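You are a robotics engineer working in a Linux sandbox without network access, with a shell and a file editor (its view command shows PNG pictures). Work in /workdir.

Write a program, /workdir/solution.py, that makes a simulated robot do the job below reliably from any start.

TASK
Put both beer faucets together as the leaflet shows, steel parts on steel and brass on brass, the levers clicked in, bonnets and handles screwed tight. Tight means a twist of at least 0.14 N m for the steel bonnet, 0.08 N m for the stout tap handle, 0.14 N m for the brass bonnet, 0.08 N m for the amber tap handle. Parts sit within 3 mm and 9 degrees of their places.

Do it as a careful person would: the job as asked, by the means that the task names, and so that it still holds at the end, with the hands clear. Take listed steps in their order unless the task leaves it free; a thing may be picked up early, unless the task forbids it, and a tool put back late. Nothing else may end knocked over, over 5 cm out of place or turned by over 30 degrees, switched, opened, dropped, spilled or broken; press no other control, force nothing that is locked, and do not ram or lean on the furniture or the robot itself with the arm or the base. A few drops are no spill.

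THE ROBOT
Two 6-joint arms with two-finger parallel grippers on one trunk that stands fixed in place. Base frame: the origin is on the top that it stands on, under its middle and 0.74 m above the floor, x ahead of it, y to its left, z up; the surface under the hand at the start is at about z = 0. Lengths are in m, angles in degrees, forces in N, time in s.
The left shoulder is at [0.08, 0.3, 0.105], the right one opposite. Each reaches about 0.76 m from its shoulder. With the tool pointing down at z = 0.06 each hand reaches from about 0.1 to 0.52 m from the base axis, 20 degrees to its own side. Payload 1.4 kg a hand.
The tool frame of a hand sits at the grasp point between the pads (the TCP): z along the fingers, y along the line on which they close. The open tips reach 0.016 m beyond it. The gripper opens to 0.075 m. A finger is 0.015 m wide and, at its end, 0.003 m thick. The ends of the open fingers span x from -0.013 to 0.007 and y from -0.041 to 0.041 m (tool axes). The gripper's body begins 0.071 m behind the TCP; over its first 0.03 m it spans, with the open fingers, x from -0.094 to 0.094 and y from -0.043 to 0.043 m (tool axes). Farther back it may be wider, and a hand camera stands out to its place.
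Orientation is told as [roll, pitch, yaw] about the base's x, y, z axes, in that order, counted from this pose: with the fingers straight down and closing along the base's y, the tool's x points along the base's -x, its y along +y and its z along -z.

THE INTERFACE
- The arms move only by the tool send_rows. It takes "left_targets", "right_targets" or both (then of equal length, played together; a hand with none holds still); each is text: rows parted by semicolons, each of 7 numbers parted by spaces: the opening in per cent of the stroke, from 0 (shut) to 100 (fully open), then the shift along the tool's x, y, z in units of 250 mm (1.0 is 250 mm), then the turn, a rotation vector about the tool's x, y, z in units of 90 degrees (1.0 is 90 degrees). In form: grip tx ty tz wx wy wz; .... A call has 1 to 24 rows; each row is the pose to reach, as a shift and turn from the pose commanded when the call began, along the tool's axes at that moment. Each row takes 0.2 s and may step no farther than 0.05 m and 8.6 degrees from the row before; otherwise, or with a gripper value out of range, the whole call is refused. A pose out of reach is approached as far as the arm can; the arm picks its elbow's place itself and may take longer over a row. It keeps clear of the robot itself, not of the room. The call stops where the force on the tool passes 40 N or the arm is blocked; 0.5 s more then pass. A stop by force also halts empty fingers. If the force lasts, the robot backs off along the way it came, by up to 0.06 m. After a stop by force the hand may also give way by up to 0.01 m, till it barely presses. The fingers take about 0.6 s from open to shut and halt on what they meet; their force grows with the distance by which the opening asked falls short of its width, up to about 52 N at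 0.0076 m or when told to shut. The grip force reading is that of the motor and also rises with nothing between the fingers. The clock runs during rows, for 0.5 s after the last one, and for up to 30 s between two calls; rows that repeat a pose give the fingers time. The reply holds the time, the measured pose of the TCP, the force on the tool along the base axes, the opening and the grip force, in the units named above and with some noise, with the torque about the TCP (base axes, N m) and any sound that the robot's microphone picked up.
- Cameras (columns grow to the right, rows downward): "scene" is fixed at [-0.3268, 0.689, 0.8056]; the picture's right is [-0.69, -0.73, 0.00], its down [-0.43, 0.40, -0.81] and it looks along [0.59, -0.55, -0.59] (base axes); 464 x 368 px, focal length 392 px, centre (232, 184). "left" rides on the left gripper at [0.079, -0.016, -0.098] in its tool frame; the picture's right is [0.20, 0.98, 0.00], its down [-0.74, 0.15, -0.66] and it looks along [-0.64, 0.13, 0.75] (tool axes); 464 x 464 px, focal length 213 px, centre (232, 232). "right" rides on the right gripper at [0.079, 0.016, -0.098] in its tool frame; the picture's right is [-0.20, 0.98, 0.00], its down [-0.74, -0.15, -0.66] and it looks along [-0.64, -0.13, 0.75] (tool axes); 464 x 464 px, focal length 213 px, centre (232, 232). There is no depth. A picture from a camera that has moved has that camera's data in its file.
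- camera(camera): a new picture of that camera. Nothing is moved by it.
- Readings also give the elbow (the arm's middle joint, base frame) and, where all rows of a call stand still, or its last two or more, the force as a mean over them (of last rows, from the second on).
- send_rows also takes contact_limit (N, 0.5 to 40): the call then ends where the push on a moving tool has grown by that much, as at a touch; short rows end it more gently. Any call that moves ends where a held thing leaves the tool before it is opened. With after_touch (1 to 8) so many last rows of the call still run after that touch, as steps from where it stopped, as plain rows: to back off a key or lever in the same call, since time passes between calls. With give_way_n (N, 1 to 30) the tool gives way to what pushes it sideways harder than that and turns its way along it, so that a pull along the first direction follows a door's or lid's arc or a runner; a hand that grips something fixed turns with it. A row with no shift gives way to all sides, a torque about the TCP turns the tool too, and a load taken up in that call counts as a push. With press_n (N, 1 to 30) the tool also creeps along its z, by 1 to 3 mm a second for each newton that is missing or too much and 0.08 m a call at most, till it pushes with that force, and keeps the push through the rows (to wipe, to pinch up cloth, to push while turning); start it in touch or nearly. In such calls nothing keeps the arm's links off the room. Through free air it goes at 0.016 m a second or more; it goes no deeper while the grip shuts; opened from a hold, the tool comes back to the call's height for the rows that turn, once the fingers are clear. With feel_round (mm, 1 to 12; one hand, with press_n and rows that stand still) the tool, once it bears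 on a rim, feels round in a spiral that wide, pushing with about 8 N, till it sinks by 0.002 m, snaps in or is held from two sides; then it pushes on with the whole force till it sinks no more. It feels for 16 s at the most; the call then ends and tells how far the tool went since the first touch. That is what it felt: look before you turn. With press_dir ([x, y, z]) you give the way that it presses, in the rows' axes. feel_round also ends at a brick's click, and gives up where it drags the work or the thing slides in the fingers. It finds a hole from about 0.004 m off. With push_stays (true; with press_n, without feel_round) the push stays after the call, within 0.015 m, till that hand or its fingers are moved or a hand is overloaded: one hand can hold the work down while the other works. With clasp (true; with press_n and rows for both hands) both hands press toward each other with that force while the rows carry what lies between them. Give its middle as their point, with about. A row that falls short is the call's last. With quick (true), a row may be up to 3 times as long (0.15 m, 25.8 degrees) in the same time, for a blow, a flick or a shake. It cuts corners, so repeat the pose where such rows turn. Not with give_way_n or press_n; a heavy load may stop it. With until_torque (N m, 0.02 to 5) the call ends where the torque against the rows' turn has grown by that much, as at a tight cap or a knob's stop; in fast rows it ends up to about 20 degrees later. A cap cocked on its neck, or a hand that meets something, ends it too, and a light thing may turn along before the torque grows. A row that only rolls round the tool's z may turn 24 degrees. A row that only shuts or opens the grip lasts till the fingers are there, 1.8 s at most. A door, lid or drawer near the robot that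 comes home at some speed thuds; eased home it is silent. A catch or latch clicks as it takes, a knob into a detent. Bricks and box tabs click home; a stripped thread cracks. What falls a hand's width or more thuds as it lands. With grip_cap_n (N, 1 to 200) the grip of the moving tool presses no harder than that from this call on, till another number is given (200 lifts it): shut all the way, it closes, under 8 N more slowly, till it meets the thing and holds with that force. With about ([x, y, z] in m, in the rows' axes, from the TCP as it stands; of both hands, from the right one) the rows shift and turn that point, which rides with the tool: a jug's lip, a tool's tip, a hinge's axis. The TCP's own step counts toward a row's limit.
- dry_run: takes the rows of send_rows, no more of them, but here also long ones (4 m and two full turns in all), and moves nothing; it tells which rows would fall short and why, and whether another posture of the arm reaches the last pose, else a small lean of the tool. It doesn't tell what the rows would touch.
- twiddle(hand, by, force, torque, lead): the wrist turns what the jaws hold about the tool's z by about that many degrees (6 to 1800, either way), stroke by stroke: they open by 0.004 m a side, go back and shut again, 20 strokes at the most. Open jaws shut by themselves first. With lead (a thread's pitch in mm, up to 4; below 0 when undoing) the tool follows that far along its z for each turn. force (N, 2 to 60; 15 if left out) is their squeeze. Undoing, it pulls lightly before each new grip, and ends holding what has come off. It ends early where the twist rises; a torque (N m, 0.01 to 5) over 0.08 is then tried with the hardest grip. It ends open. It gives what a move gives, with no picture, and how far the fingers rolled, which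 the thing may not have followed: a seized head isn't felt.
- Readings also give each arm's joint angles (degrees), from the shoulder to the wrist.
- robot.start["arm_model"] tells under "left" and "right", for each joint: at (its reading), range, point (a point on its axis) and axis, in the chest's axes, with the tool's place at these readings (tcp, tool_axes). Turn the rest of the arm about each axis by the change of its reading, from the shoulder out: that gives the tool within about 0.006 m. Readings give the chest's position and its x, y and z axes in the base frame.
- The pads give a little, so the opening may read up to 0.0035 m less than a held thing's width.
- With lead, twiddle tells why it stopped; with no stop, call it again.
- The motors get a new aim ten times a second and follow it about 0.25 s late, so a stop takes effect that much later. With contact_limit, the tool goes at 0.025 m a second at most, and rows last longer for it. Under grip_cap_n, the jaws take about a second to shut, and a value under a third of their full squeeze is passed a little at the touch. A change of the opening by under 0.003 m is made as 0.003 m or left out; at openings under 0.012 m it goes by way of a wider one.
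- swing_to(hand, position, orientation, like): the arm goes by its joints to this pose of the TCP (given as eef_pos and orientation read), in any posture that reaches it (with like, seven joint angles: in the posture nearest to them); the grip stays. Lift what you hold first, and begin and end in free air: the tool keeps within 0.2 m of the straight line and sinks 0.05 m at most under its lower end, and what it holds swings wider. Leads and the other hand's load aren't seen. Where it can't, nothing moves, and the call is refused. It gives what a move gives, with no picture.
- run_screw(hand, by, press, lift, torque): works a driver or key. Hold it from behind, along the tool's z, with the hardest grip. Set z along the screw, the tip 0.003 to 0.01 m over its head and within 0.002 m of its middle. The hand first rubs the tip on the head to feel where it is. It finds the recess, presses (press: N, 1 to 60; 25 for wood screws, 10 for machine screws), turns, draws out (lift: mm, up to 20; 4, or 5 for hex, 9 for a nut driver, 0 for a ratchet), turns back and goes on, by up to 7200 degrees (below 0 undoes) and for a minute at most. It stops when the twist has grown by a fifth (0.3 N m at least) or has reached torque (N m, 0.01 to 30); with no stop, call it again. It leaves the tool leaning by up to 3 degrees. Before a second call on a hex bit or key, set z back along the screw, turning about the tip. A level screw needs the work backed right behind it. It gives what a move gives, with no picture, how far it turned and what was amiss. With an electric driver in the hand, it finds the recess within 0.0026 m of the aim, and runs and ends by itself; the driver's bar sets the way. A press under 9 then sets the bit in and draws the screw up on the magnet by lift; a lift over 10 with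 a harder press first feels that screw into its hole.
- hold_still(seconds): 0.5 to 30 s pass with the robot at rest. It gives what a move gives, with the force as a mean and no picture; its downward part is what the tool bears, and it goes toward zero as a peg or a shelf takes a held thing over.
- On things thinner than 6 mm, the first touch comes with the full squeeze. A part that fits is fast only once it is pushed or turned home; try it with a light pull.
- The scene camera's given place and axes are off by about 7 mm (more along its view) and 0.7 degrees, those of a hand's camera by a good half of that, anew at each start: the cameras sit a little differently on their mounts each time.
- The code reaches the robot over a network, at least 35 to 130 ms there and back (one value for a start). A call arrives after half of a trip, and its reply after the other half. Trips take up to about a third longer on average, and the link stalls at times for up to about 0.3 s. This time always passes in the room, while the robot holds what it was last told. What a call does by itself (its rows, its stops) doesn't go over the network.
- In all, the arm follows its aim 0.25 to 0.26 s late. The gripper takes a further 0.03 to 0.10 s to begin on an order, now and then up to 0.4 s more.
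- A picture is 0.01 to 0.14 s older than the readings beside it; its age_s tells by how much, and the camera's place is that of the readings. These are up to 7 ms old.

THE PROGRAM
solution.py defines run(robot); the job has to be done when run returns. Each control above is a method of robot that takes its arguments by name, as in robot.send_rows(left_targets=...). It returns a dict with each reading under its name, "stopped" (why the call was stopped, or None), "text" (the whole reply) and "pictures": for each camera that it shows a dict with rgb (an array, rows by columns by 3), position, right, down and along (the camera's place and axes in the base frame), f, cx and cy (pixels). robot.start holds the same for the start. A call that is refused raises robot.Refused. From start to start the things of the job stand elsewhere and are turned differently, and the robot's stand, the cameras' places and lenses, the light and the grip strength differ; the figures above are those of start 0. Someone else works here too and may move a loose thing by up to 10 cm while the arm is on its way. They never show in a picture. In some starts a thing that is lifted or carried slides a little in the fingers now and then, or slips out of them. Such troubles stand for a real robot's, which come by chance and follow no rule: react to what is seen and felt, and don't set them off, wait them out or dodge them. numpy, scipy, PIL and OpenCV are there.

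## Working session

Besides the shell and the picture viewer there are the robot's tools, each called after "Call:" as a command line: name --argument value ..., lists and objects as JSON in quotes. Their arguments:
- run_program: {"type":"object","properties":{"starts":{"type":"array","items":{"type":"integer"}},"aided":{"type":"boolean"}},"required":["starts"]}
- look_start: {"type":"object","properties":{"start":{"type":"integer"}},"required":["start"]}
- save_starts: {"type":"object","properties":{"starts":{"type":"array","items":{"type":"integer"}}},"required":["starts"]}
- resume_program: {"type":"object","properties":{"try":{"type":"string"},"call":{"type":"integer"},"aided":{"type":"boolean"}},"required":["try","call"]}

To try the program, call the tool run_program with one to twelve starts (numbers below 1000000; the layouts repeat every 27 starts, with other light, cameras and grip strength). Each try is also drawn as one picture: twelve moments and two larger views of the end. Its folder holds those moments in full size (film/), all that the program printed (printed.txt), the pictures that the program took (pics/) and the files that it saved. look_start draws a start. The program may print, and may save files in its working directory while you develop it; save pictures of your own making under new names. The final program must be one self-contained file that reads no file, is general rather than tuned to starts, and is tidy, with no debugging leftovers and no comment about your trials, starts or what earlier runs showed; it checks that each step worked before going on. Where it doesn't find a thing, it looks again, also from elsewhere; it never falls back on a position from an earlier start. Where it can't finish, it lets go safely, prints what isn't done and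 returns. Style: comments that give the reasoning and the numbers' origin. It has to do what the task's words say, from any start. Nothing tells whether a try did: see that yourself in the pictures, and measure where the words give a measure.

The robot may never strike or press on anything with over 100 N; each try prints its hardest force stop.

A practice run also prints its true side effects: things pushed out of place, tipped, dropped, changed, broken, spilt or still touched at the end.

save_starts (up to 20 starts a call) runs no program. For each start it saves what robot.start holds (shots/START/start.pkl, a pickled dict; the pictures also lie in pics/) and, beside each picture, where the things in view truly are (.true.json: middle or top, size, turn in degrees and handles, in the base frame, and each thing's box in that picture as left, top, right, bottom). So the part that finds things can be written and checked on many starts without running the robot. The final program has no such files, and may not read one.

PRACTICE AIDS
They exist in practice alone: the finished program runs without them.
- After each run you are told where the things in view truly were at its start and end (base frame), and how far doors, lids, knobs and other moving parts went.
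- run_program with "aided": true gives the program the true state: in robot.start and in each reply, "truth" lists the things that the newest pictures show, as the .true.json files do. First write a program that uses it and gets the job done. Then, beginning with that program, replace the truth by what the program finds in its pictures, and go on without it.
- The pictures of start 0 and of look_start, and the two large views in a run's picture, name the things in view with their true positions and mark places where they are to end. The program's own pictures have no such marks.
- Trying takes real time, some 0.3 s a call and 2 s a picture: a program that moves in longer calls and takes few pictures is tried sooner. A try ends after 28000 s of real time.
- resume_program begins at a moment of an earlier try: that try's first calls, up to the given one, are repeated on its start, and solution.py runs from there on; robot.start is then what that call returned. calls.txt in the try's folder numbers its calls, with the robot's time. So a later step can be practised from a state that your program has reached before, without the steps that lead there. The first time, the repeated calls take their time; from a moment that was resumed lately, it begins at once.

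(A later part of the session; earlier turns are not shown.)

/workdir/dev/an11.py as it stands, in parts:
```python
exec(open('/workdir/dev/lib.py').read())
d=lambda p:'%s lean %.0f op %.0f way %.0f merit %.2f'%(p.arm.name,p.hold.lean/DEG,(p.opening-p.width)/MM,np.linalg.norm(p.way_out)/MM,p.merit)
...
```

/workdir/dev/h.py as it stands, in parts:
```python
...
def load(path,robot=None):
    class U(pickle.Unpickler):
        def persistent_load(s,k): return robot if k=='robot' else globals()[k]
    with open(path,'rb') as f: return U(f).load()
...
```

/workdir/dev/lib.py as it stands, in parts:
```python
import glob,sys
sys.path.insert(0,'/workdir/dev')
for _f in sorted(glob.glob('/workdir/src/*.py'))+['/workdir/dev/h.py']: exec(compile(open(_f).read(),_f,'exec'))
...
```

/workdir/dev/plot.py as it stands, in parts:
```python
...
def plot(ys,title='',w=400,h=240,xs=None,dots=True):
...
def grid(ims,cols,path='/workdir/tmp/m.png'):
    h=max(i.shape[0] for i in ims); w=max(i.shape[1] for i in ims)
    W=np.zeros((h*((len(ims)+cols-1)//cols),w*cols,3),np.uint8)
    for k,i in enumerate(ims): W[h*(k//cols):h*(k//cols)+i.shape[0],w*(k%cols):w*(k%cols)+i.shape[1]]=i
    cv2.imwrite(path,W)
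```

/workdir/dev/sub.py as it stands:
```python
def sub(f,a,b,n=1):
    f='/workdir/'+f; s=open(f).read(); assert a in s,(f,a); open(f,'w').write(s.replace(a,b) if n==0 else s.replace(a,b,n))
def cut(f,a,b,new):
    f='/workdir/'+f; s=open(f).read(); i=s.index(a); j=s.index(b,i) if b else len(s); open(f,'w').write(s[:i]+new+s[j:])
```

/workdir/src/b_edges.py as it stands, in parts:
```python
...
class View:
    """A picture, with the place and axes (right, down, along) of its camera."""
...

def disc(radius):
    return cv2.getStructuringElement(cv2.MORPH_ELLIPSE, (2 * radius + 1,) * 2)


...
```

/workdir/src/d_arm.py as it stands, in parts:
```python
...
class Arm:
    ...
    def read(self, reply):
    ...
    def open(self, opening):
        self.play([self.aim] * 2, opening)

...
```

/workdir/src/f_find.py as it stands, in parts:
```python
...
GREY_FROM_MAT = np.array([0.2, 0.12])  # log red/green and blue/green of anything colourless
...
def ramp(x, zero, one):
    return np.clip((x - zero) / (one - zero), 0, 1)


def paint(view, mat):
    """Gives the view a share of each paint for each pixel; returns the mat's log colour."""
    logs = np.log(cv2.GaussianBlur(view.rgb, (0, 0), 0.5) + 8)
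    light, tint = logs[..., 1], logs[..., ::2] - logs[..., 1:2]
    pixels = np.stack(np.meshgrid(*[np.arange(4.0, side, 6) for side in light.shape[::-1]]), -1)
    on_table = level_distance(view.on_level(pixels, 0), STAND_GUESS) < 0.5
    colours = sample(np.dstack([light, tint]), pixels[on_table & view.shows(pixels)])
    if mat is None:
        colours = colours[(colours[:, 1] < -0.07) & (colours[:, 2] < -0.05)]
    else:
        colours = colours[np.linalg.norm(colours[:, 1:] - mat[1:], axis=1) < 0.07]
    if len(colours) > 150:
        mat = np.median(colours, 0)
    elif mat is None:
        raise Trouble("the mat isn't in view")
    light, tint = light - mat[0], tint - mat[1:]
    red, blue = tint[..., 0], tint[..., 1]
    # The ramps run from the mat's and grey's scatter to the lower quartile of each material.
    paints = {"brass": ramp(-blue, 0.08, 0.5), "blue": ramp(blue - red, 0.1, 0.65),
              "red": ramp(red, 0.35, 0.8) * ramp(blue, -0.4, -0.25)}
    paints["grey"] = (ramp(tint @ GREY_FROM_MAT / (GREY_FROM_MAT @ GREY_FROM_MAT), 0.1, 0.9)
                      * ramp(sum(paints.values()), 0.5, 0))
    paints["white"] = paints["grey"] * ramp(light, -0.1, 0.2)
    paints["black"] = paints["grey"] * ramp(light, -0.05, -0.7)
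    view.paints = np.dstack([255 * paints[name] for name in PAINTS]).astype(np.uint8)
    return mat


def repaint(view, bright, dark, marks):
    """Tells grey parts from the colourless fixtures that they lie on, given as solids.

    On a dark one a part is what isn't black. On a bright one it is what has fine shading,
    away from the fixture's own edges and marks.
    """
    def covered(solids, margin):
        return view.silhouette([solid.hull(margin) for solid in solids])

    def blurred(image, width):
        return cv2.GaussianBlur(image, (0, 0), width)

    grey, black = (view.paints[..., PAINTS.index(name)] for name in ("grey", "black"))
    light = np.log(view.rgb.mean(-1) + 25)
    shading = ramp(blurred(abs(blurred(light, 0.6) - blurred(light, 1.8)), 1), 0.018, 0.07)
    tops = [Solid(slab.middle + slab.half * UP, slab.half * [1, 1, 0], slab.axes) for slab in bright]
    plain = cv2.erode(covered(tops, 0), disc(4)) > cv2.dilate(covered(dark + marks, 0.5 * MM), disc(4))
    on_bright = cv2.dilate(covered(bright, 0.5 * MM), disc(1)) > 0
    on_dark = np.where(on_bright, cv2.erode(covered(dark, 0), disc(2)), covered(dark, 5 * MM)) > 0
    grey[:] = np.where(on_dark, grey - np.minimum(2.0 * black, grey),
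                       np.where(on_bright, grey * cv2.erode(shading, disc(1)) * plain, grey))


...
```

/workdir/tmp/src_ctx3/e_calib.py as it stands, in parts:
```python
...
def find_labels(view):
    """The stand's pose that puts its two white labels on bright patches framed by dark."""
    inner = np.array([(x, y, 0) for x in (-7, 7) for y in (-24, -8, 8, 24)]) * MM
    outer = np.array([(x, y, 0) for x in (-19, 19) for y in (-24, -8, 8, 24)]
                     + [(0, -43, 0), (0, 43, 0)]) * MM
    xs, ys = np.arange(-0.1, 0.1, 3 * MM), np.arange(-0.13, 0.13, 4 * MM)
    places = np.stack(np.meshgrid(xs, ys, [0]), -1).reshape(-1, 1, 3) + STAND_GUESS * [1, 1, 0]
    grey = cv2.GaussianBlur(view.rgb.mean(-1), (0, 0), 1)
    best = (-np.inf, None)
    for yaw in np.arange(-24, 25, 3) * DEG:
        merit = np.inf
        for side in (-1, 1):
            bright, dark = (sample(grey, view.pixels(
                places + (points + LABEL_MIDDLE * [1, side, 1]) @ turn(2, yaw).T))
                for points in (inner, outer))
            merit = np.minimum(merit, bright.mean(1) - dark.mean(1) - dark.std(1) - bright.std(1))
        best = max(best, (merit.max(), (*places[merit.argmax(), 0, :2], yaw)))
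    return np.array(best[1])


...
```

View /workdir/tmp/m.png

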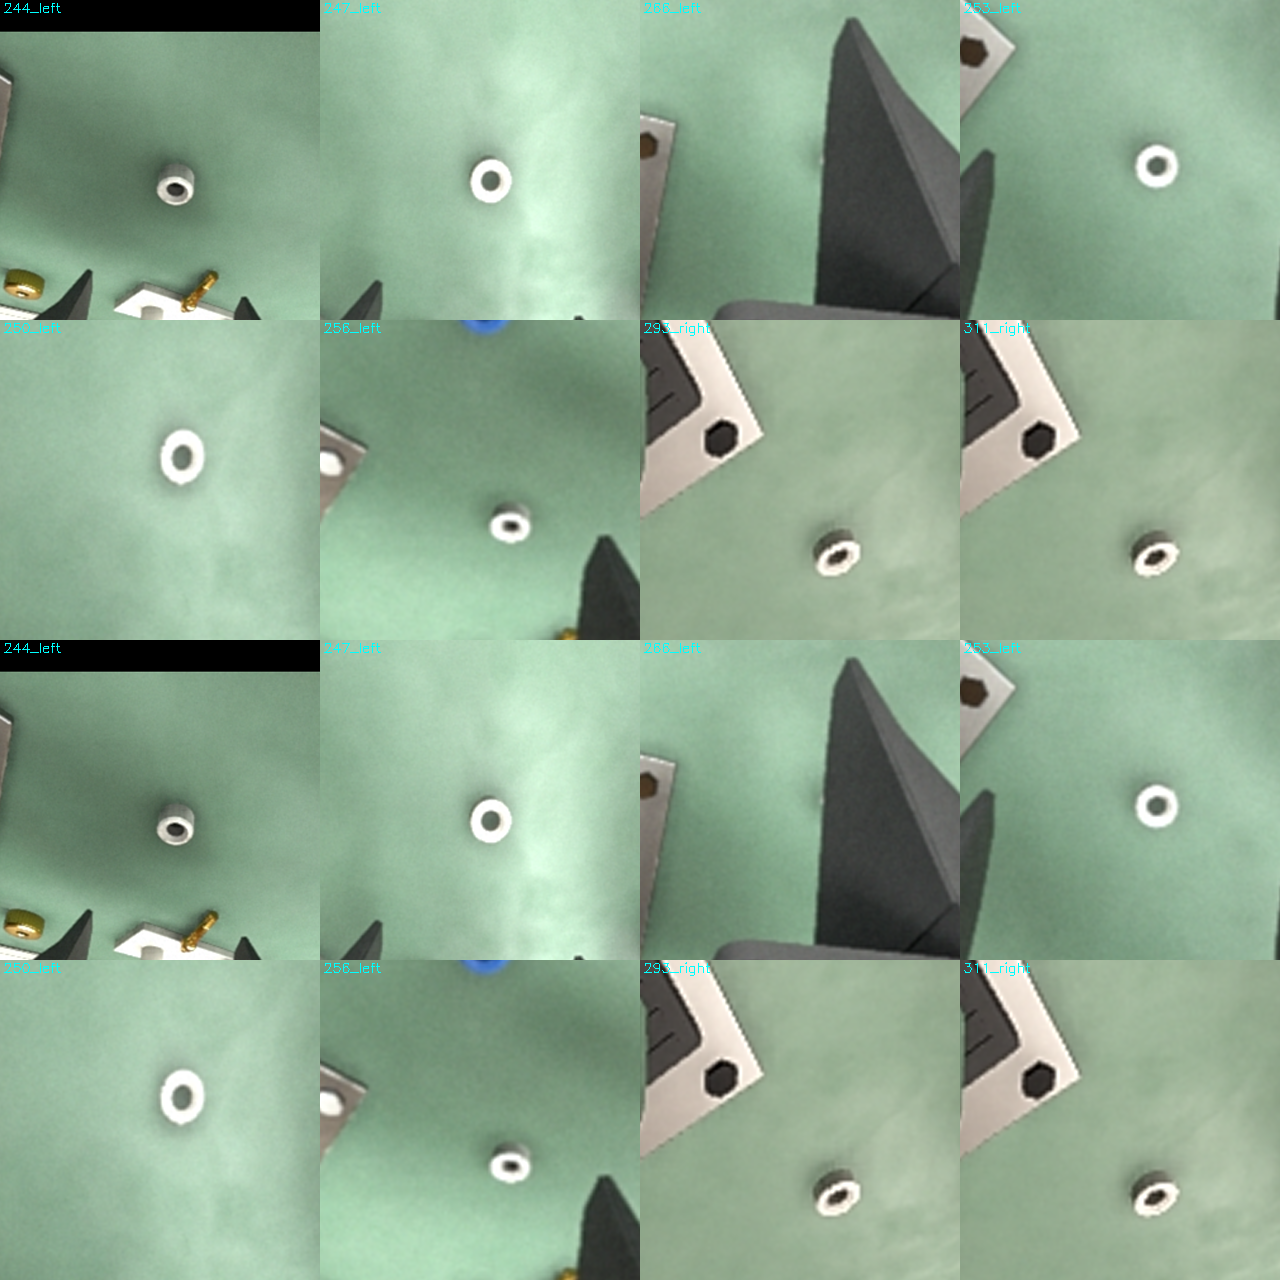

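```bash
cd /workdir; cat > tmp/e.py <<'E'
import sys; sys.path.insert(0,'/workdir/dev')
from sub import *
cut('src/f_find.py','    paints["grey"] = (ramp','    paints["white"]','''    colourless = ramp(sum(paints.values()), 0.5, 0)
    grey = tint @ GREY_FROM_MAT / (GREY_FROM_MAT @ GREY_FROM_MAT)
    # Toward the lamps the mat has a pale sheen, so each pixel is judged against the mat near it.
    bare = ((grey < 0.72) & (colourless > 0.8)).astype(np.float32)
    sheen = np.clip(blurred(grey * bare, 15) / (blurred(bare, 15) + 0.01), 0, 0.65)
    paints["grey"] = ramp((grey - sheen) / (1 - sheen), 0.1, 0.9) * colourless
''')
sub('src/f_find.py','''    def blurred(image, width):
        return cv2.GaussianBlur(image, (0, 0), width)

''','')
sub('src/b_edges.py','''def disc(radius):''','''def blurred(image, width):
    return cv2.GaussianBlur(image, (0, 0), width)


def disc(radius):''')
sub('src/f_find.py','cv2.GaussianBlur(view.rgb, (0, 0), 0.5)','blurred(view.rgb, 0.5)')
sub('src/e_calib.py','cv2.GaussianBlur(view.rgb.mean(-1), (0, 0), 1)','blurred(view.rgb.mean(-1), 1)')
E
cp src/f_find.py tmp/f_old.py; python tmp/e.py; cat > tmp/p.py <<'E'
exec(open('/workdir/dev/lib.py').read()); import json
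new=paint; s=open('/workdir/tmp/f_old.py').read(); exec(s[s.index('def paint('):s.index('def repaint(')]); old=paint
job,n,truth=load('/workdir/runs/058_start4/ck0.pkl'); ims=[]
for f in('244_left','247_left','250_left','256_left'):
    j=json.load(open(f'/workdir/runs/058_start4/pics/{f}.json')); j=j.get('camera') if isinstance(j.get('camera'),dict) else j
    v=View(dict(j,f=213,cx=232,cy=232,rgb=cv2.imread(f'/workdir/runs/058_start4/pics/{f}.png')[...,::-1])); ims.append(v.rgb[:300,:,::-1].astype(np.uint8))
    for p in(old,new): p(v,job.scene.mats[1]); ims.append(np.dstack([v.paints[:300,:,0]]*3))
plot.grid(ims,3)
E
python tmp/p.py; grep -h DRY runs/057_start3/printed.txt | head -5; cat dev/x0.py
```

```text
def run(robot):
    r=Proxy(robot); job,r.n,r.truth=load('/workdir/runs/056_start3/ck5.pkl',r); room=job.room; part=job.part_for('cup',job.faucets[1])
    for side in(-1,1):
        arm=job.arms[side]; room.park(job.arms[-side]); C=[]
        for lean in(-28,-22,-12,0,12,22,30,38):
            for bank in(-20,-10,0,10,20):
                h=Hold.from_end(lean*DEG,4*MM); h=Hold(h.foot,h.lean,bank*DEG); t,a=h.tool(part.foot,FACINGS); q=arm.motors_for(t,a); g=room.clearance(arm,q,26*MM,NO_LOAD,[part.name],True)
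                C+=[(g[k],lean,bank,FACINGS[k],t[k],a[k]) for k in np.flatnonzero(g>-6*MM)]
        C.sort(key=lambda c:-c[0]); log(arm.name,len(C))
        if not C: continue
        c=C[0]
        for up in (0.06,0.09,0.12,0.15):
            try: room.travel(arm,arm.motors_for(c[4]+up*UP+[0.05,0,0],c[5]),26*MM); break
            except Trouble as e: log(e)
        for g,lean,bank,f,t,a in C[:200:3]:
            q=arm.motors_for(np.array([t+[0.04,0,0.04],t+[0.015,0,0.015],t]),np.array([a]*3))
            if not np.isfinite(q).all(): continue
            txt=r.dry_run(**arm.rows(q))['text']; log('%.1f l%d b%d f%.0f'%(g/MM,lean,bank,f/DEG),(q[-1]/DEG).round().astype(int),txt[:200].replace('\n',' '))
```

View /workdir/tmp/m.png

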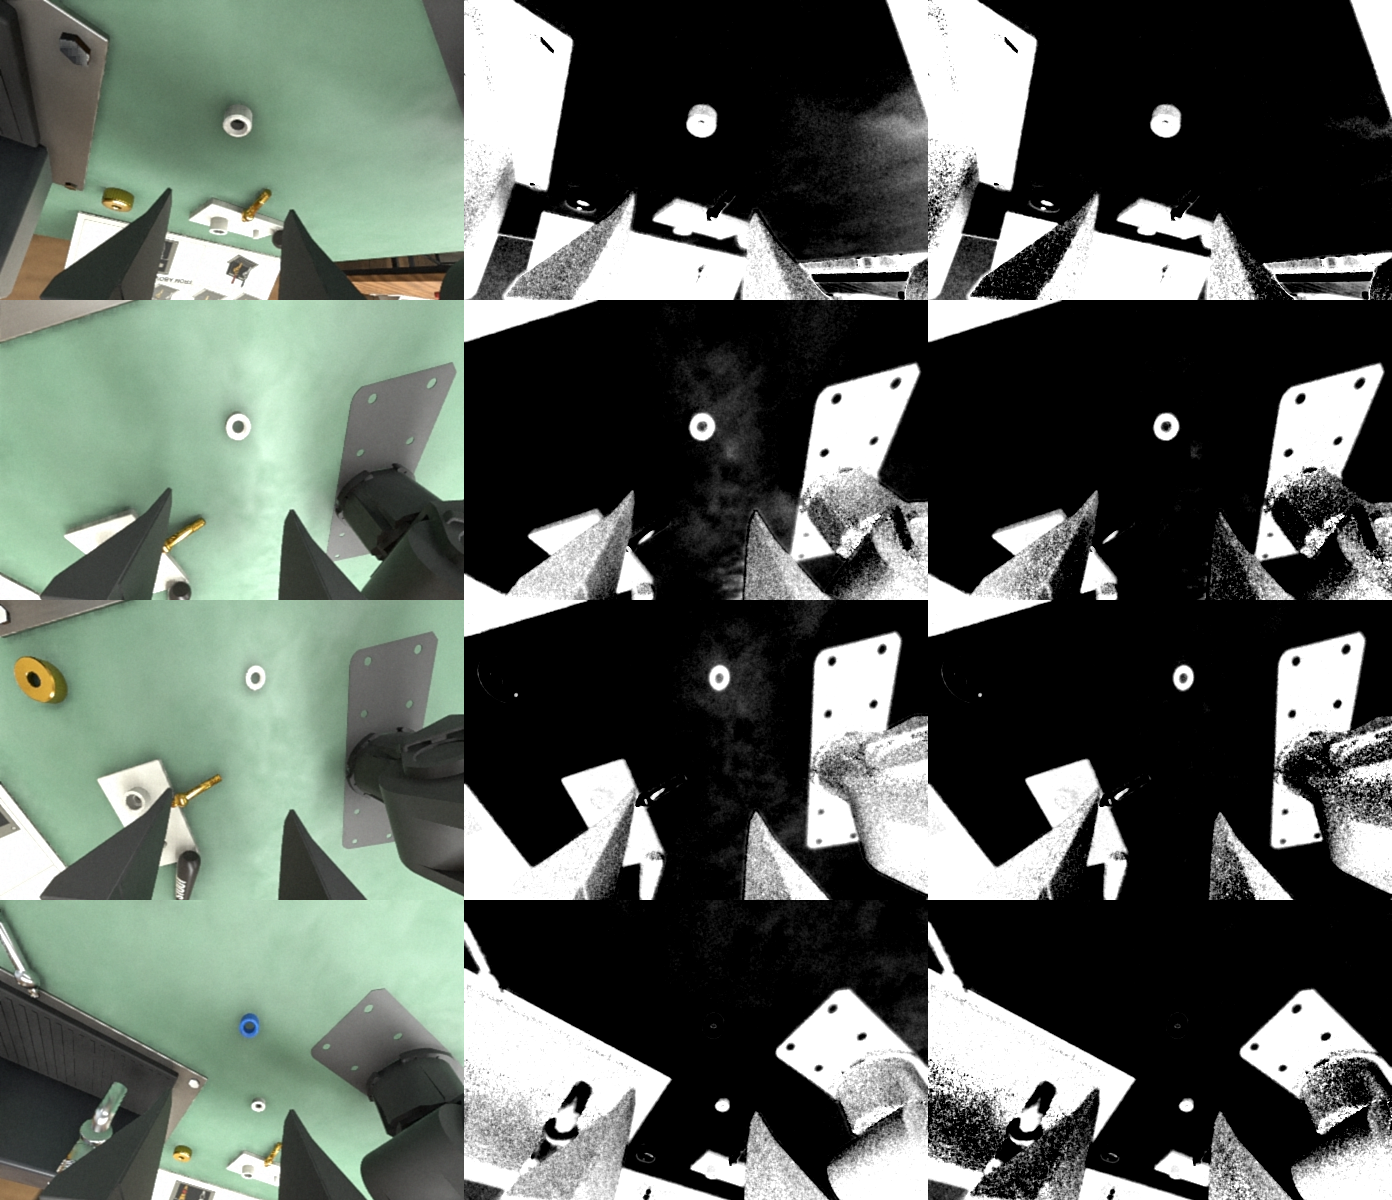

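```bash
cd /workdir; ls; ls src dev; wc -l src/*
```

```text
__pycache__
ck
dev
pics
runs
shots
solution.py
src
start0
tmp
dev:
an1.py
an10.py
an11.py
an12.py
an2.py
an3.py
an4.py
an5.py
an6.py
an7.py
an8.py
an9.py
base0.py
crop.py
dry.py
dry2.py
errfit.py
g1.py
gfit.py
h.py
kba.py
kba2.py
kin.py
kp.py
lib.py
mk.sh
mm.py
mont.py
ortho.py
plot.py
r1.py
reach.py
res.sh
sba.py
sfit.py
sfit2.py
sfm.py
shp.py
shp2.py
st.py
sub.py
t1.py
t2.py
t3.py
t4.py
t_cal.py
t_sur.py
why.py
x0.py
x1.py
x2.py
x3.py
x4.py

src:
a_kin.py
b_edges.py
c_models.py
c_shapes.py
d_arm.py
e_calib.py
f_find.py
g_scene.py
h_plan.py
i_hands.py
j_job.py
k_run.py
   152 src/a_kin.py
   192 src/b_edges.py
   216 src/c_models.py
    97 src/c_shapes.py
   396 src/d_arm.py
   158 src/e_calib.py
   377 src/f_find.py
   229 src/g_scene.py
   223 src/h_plan.py
   246 src/i_hands.py
   384 src/j_job.py
    21 src/k_run.py
  2691 total
```

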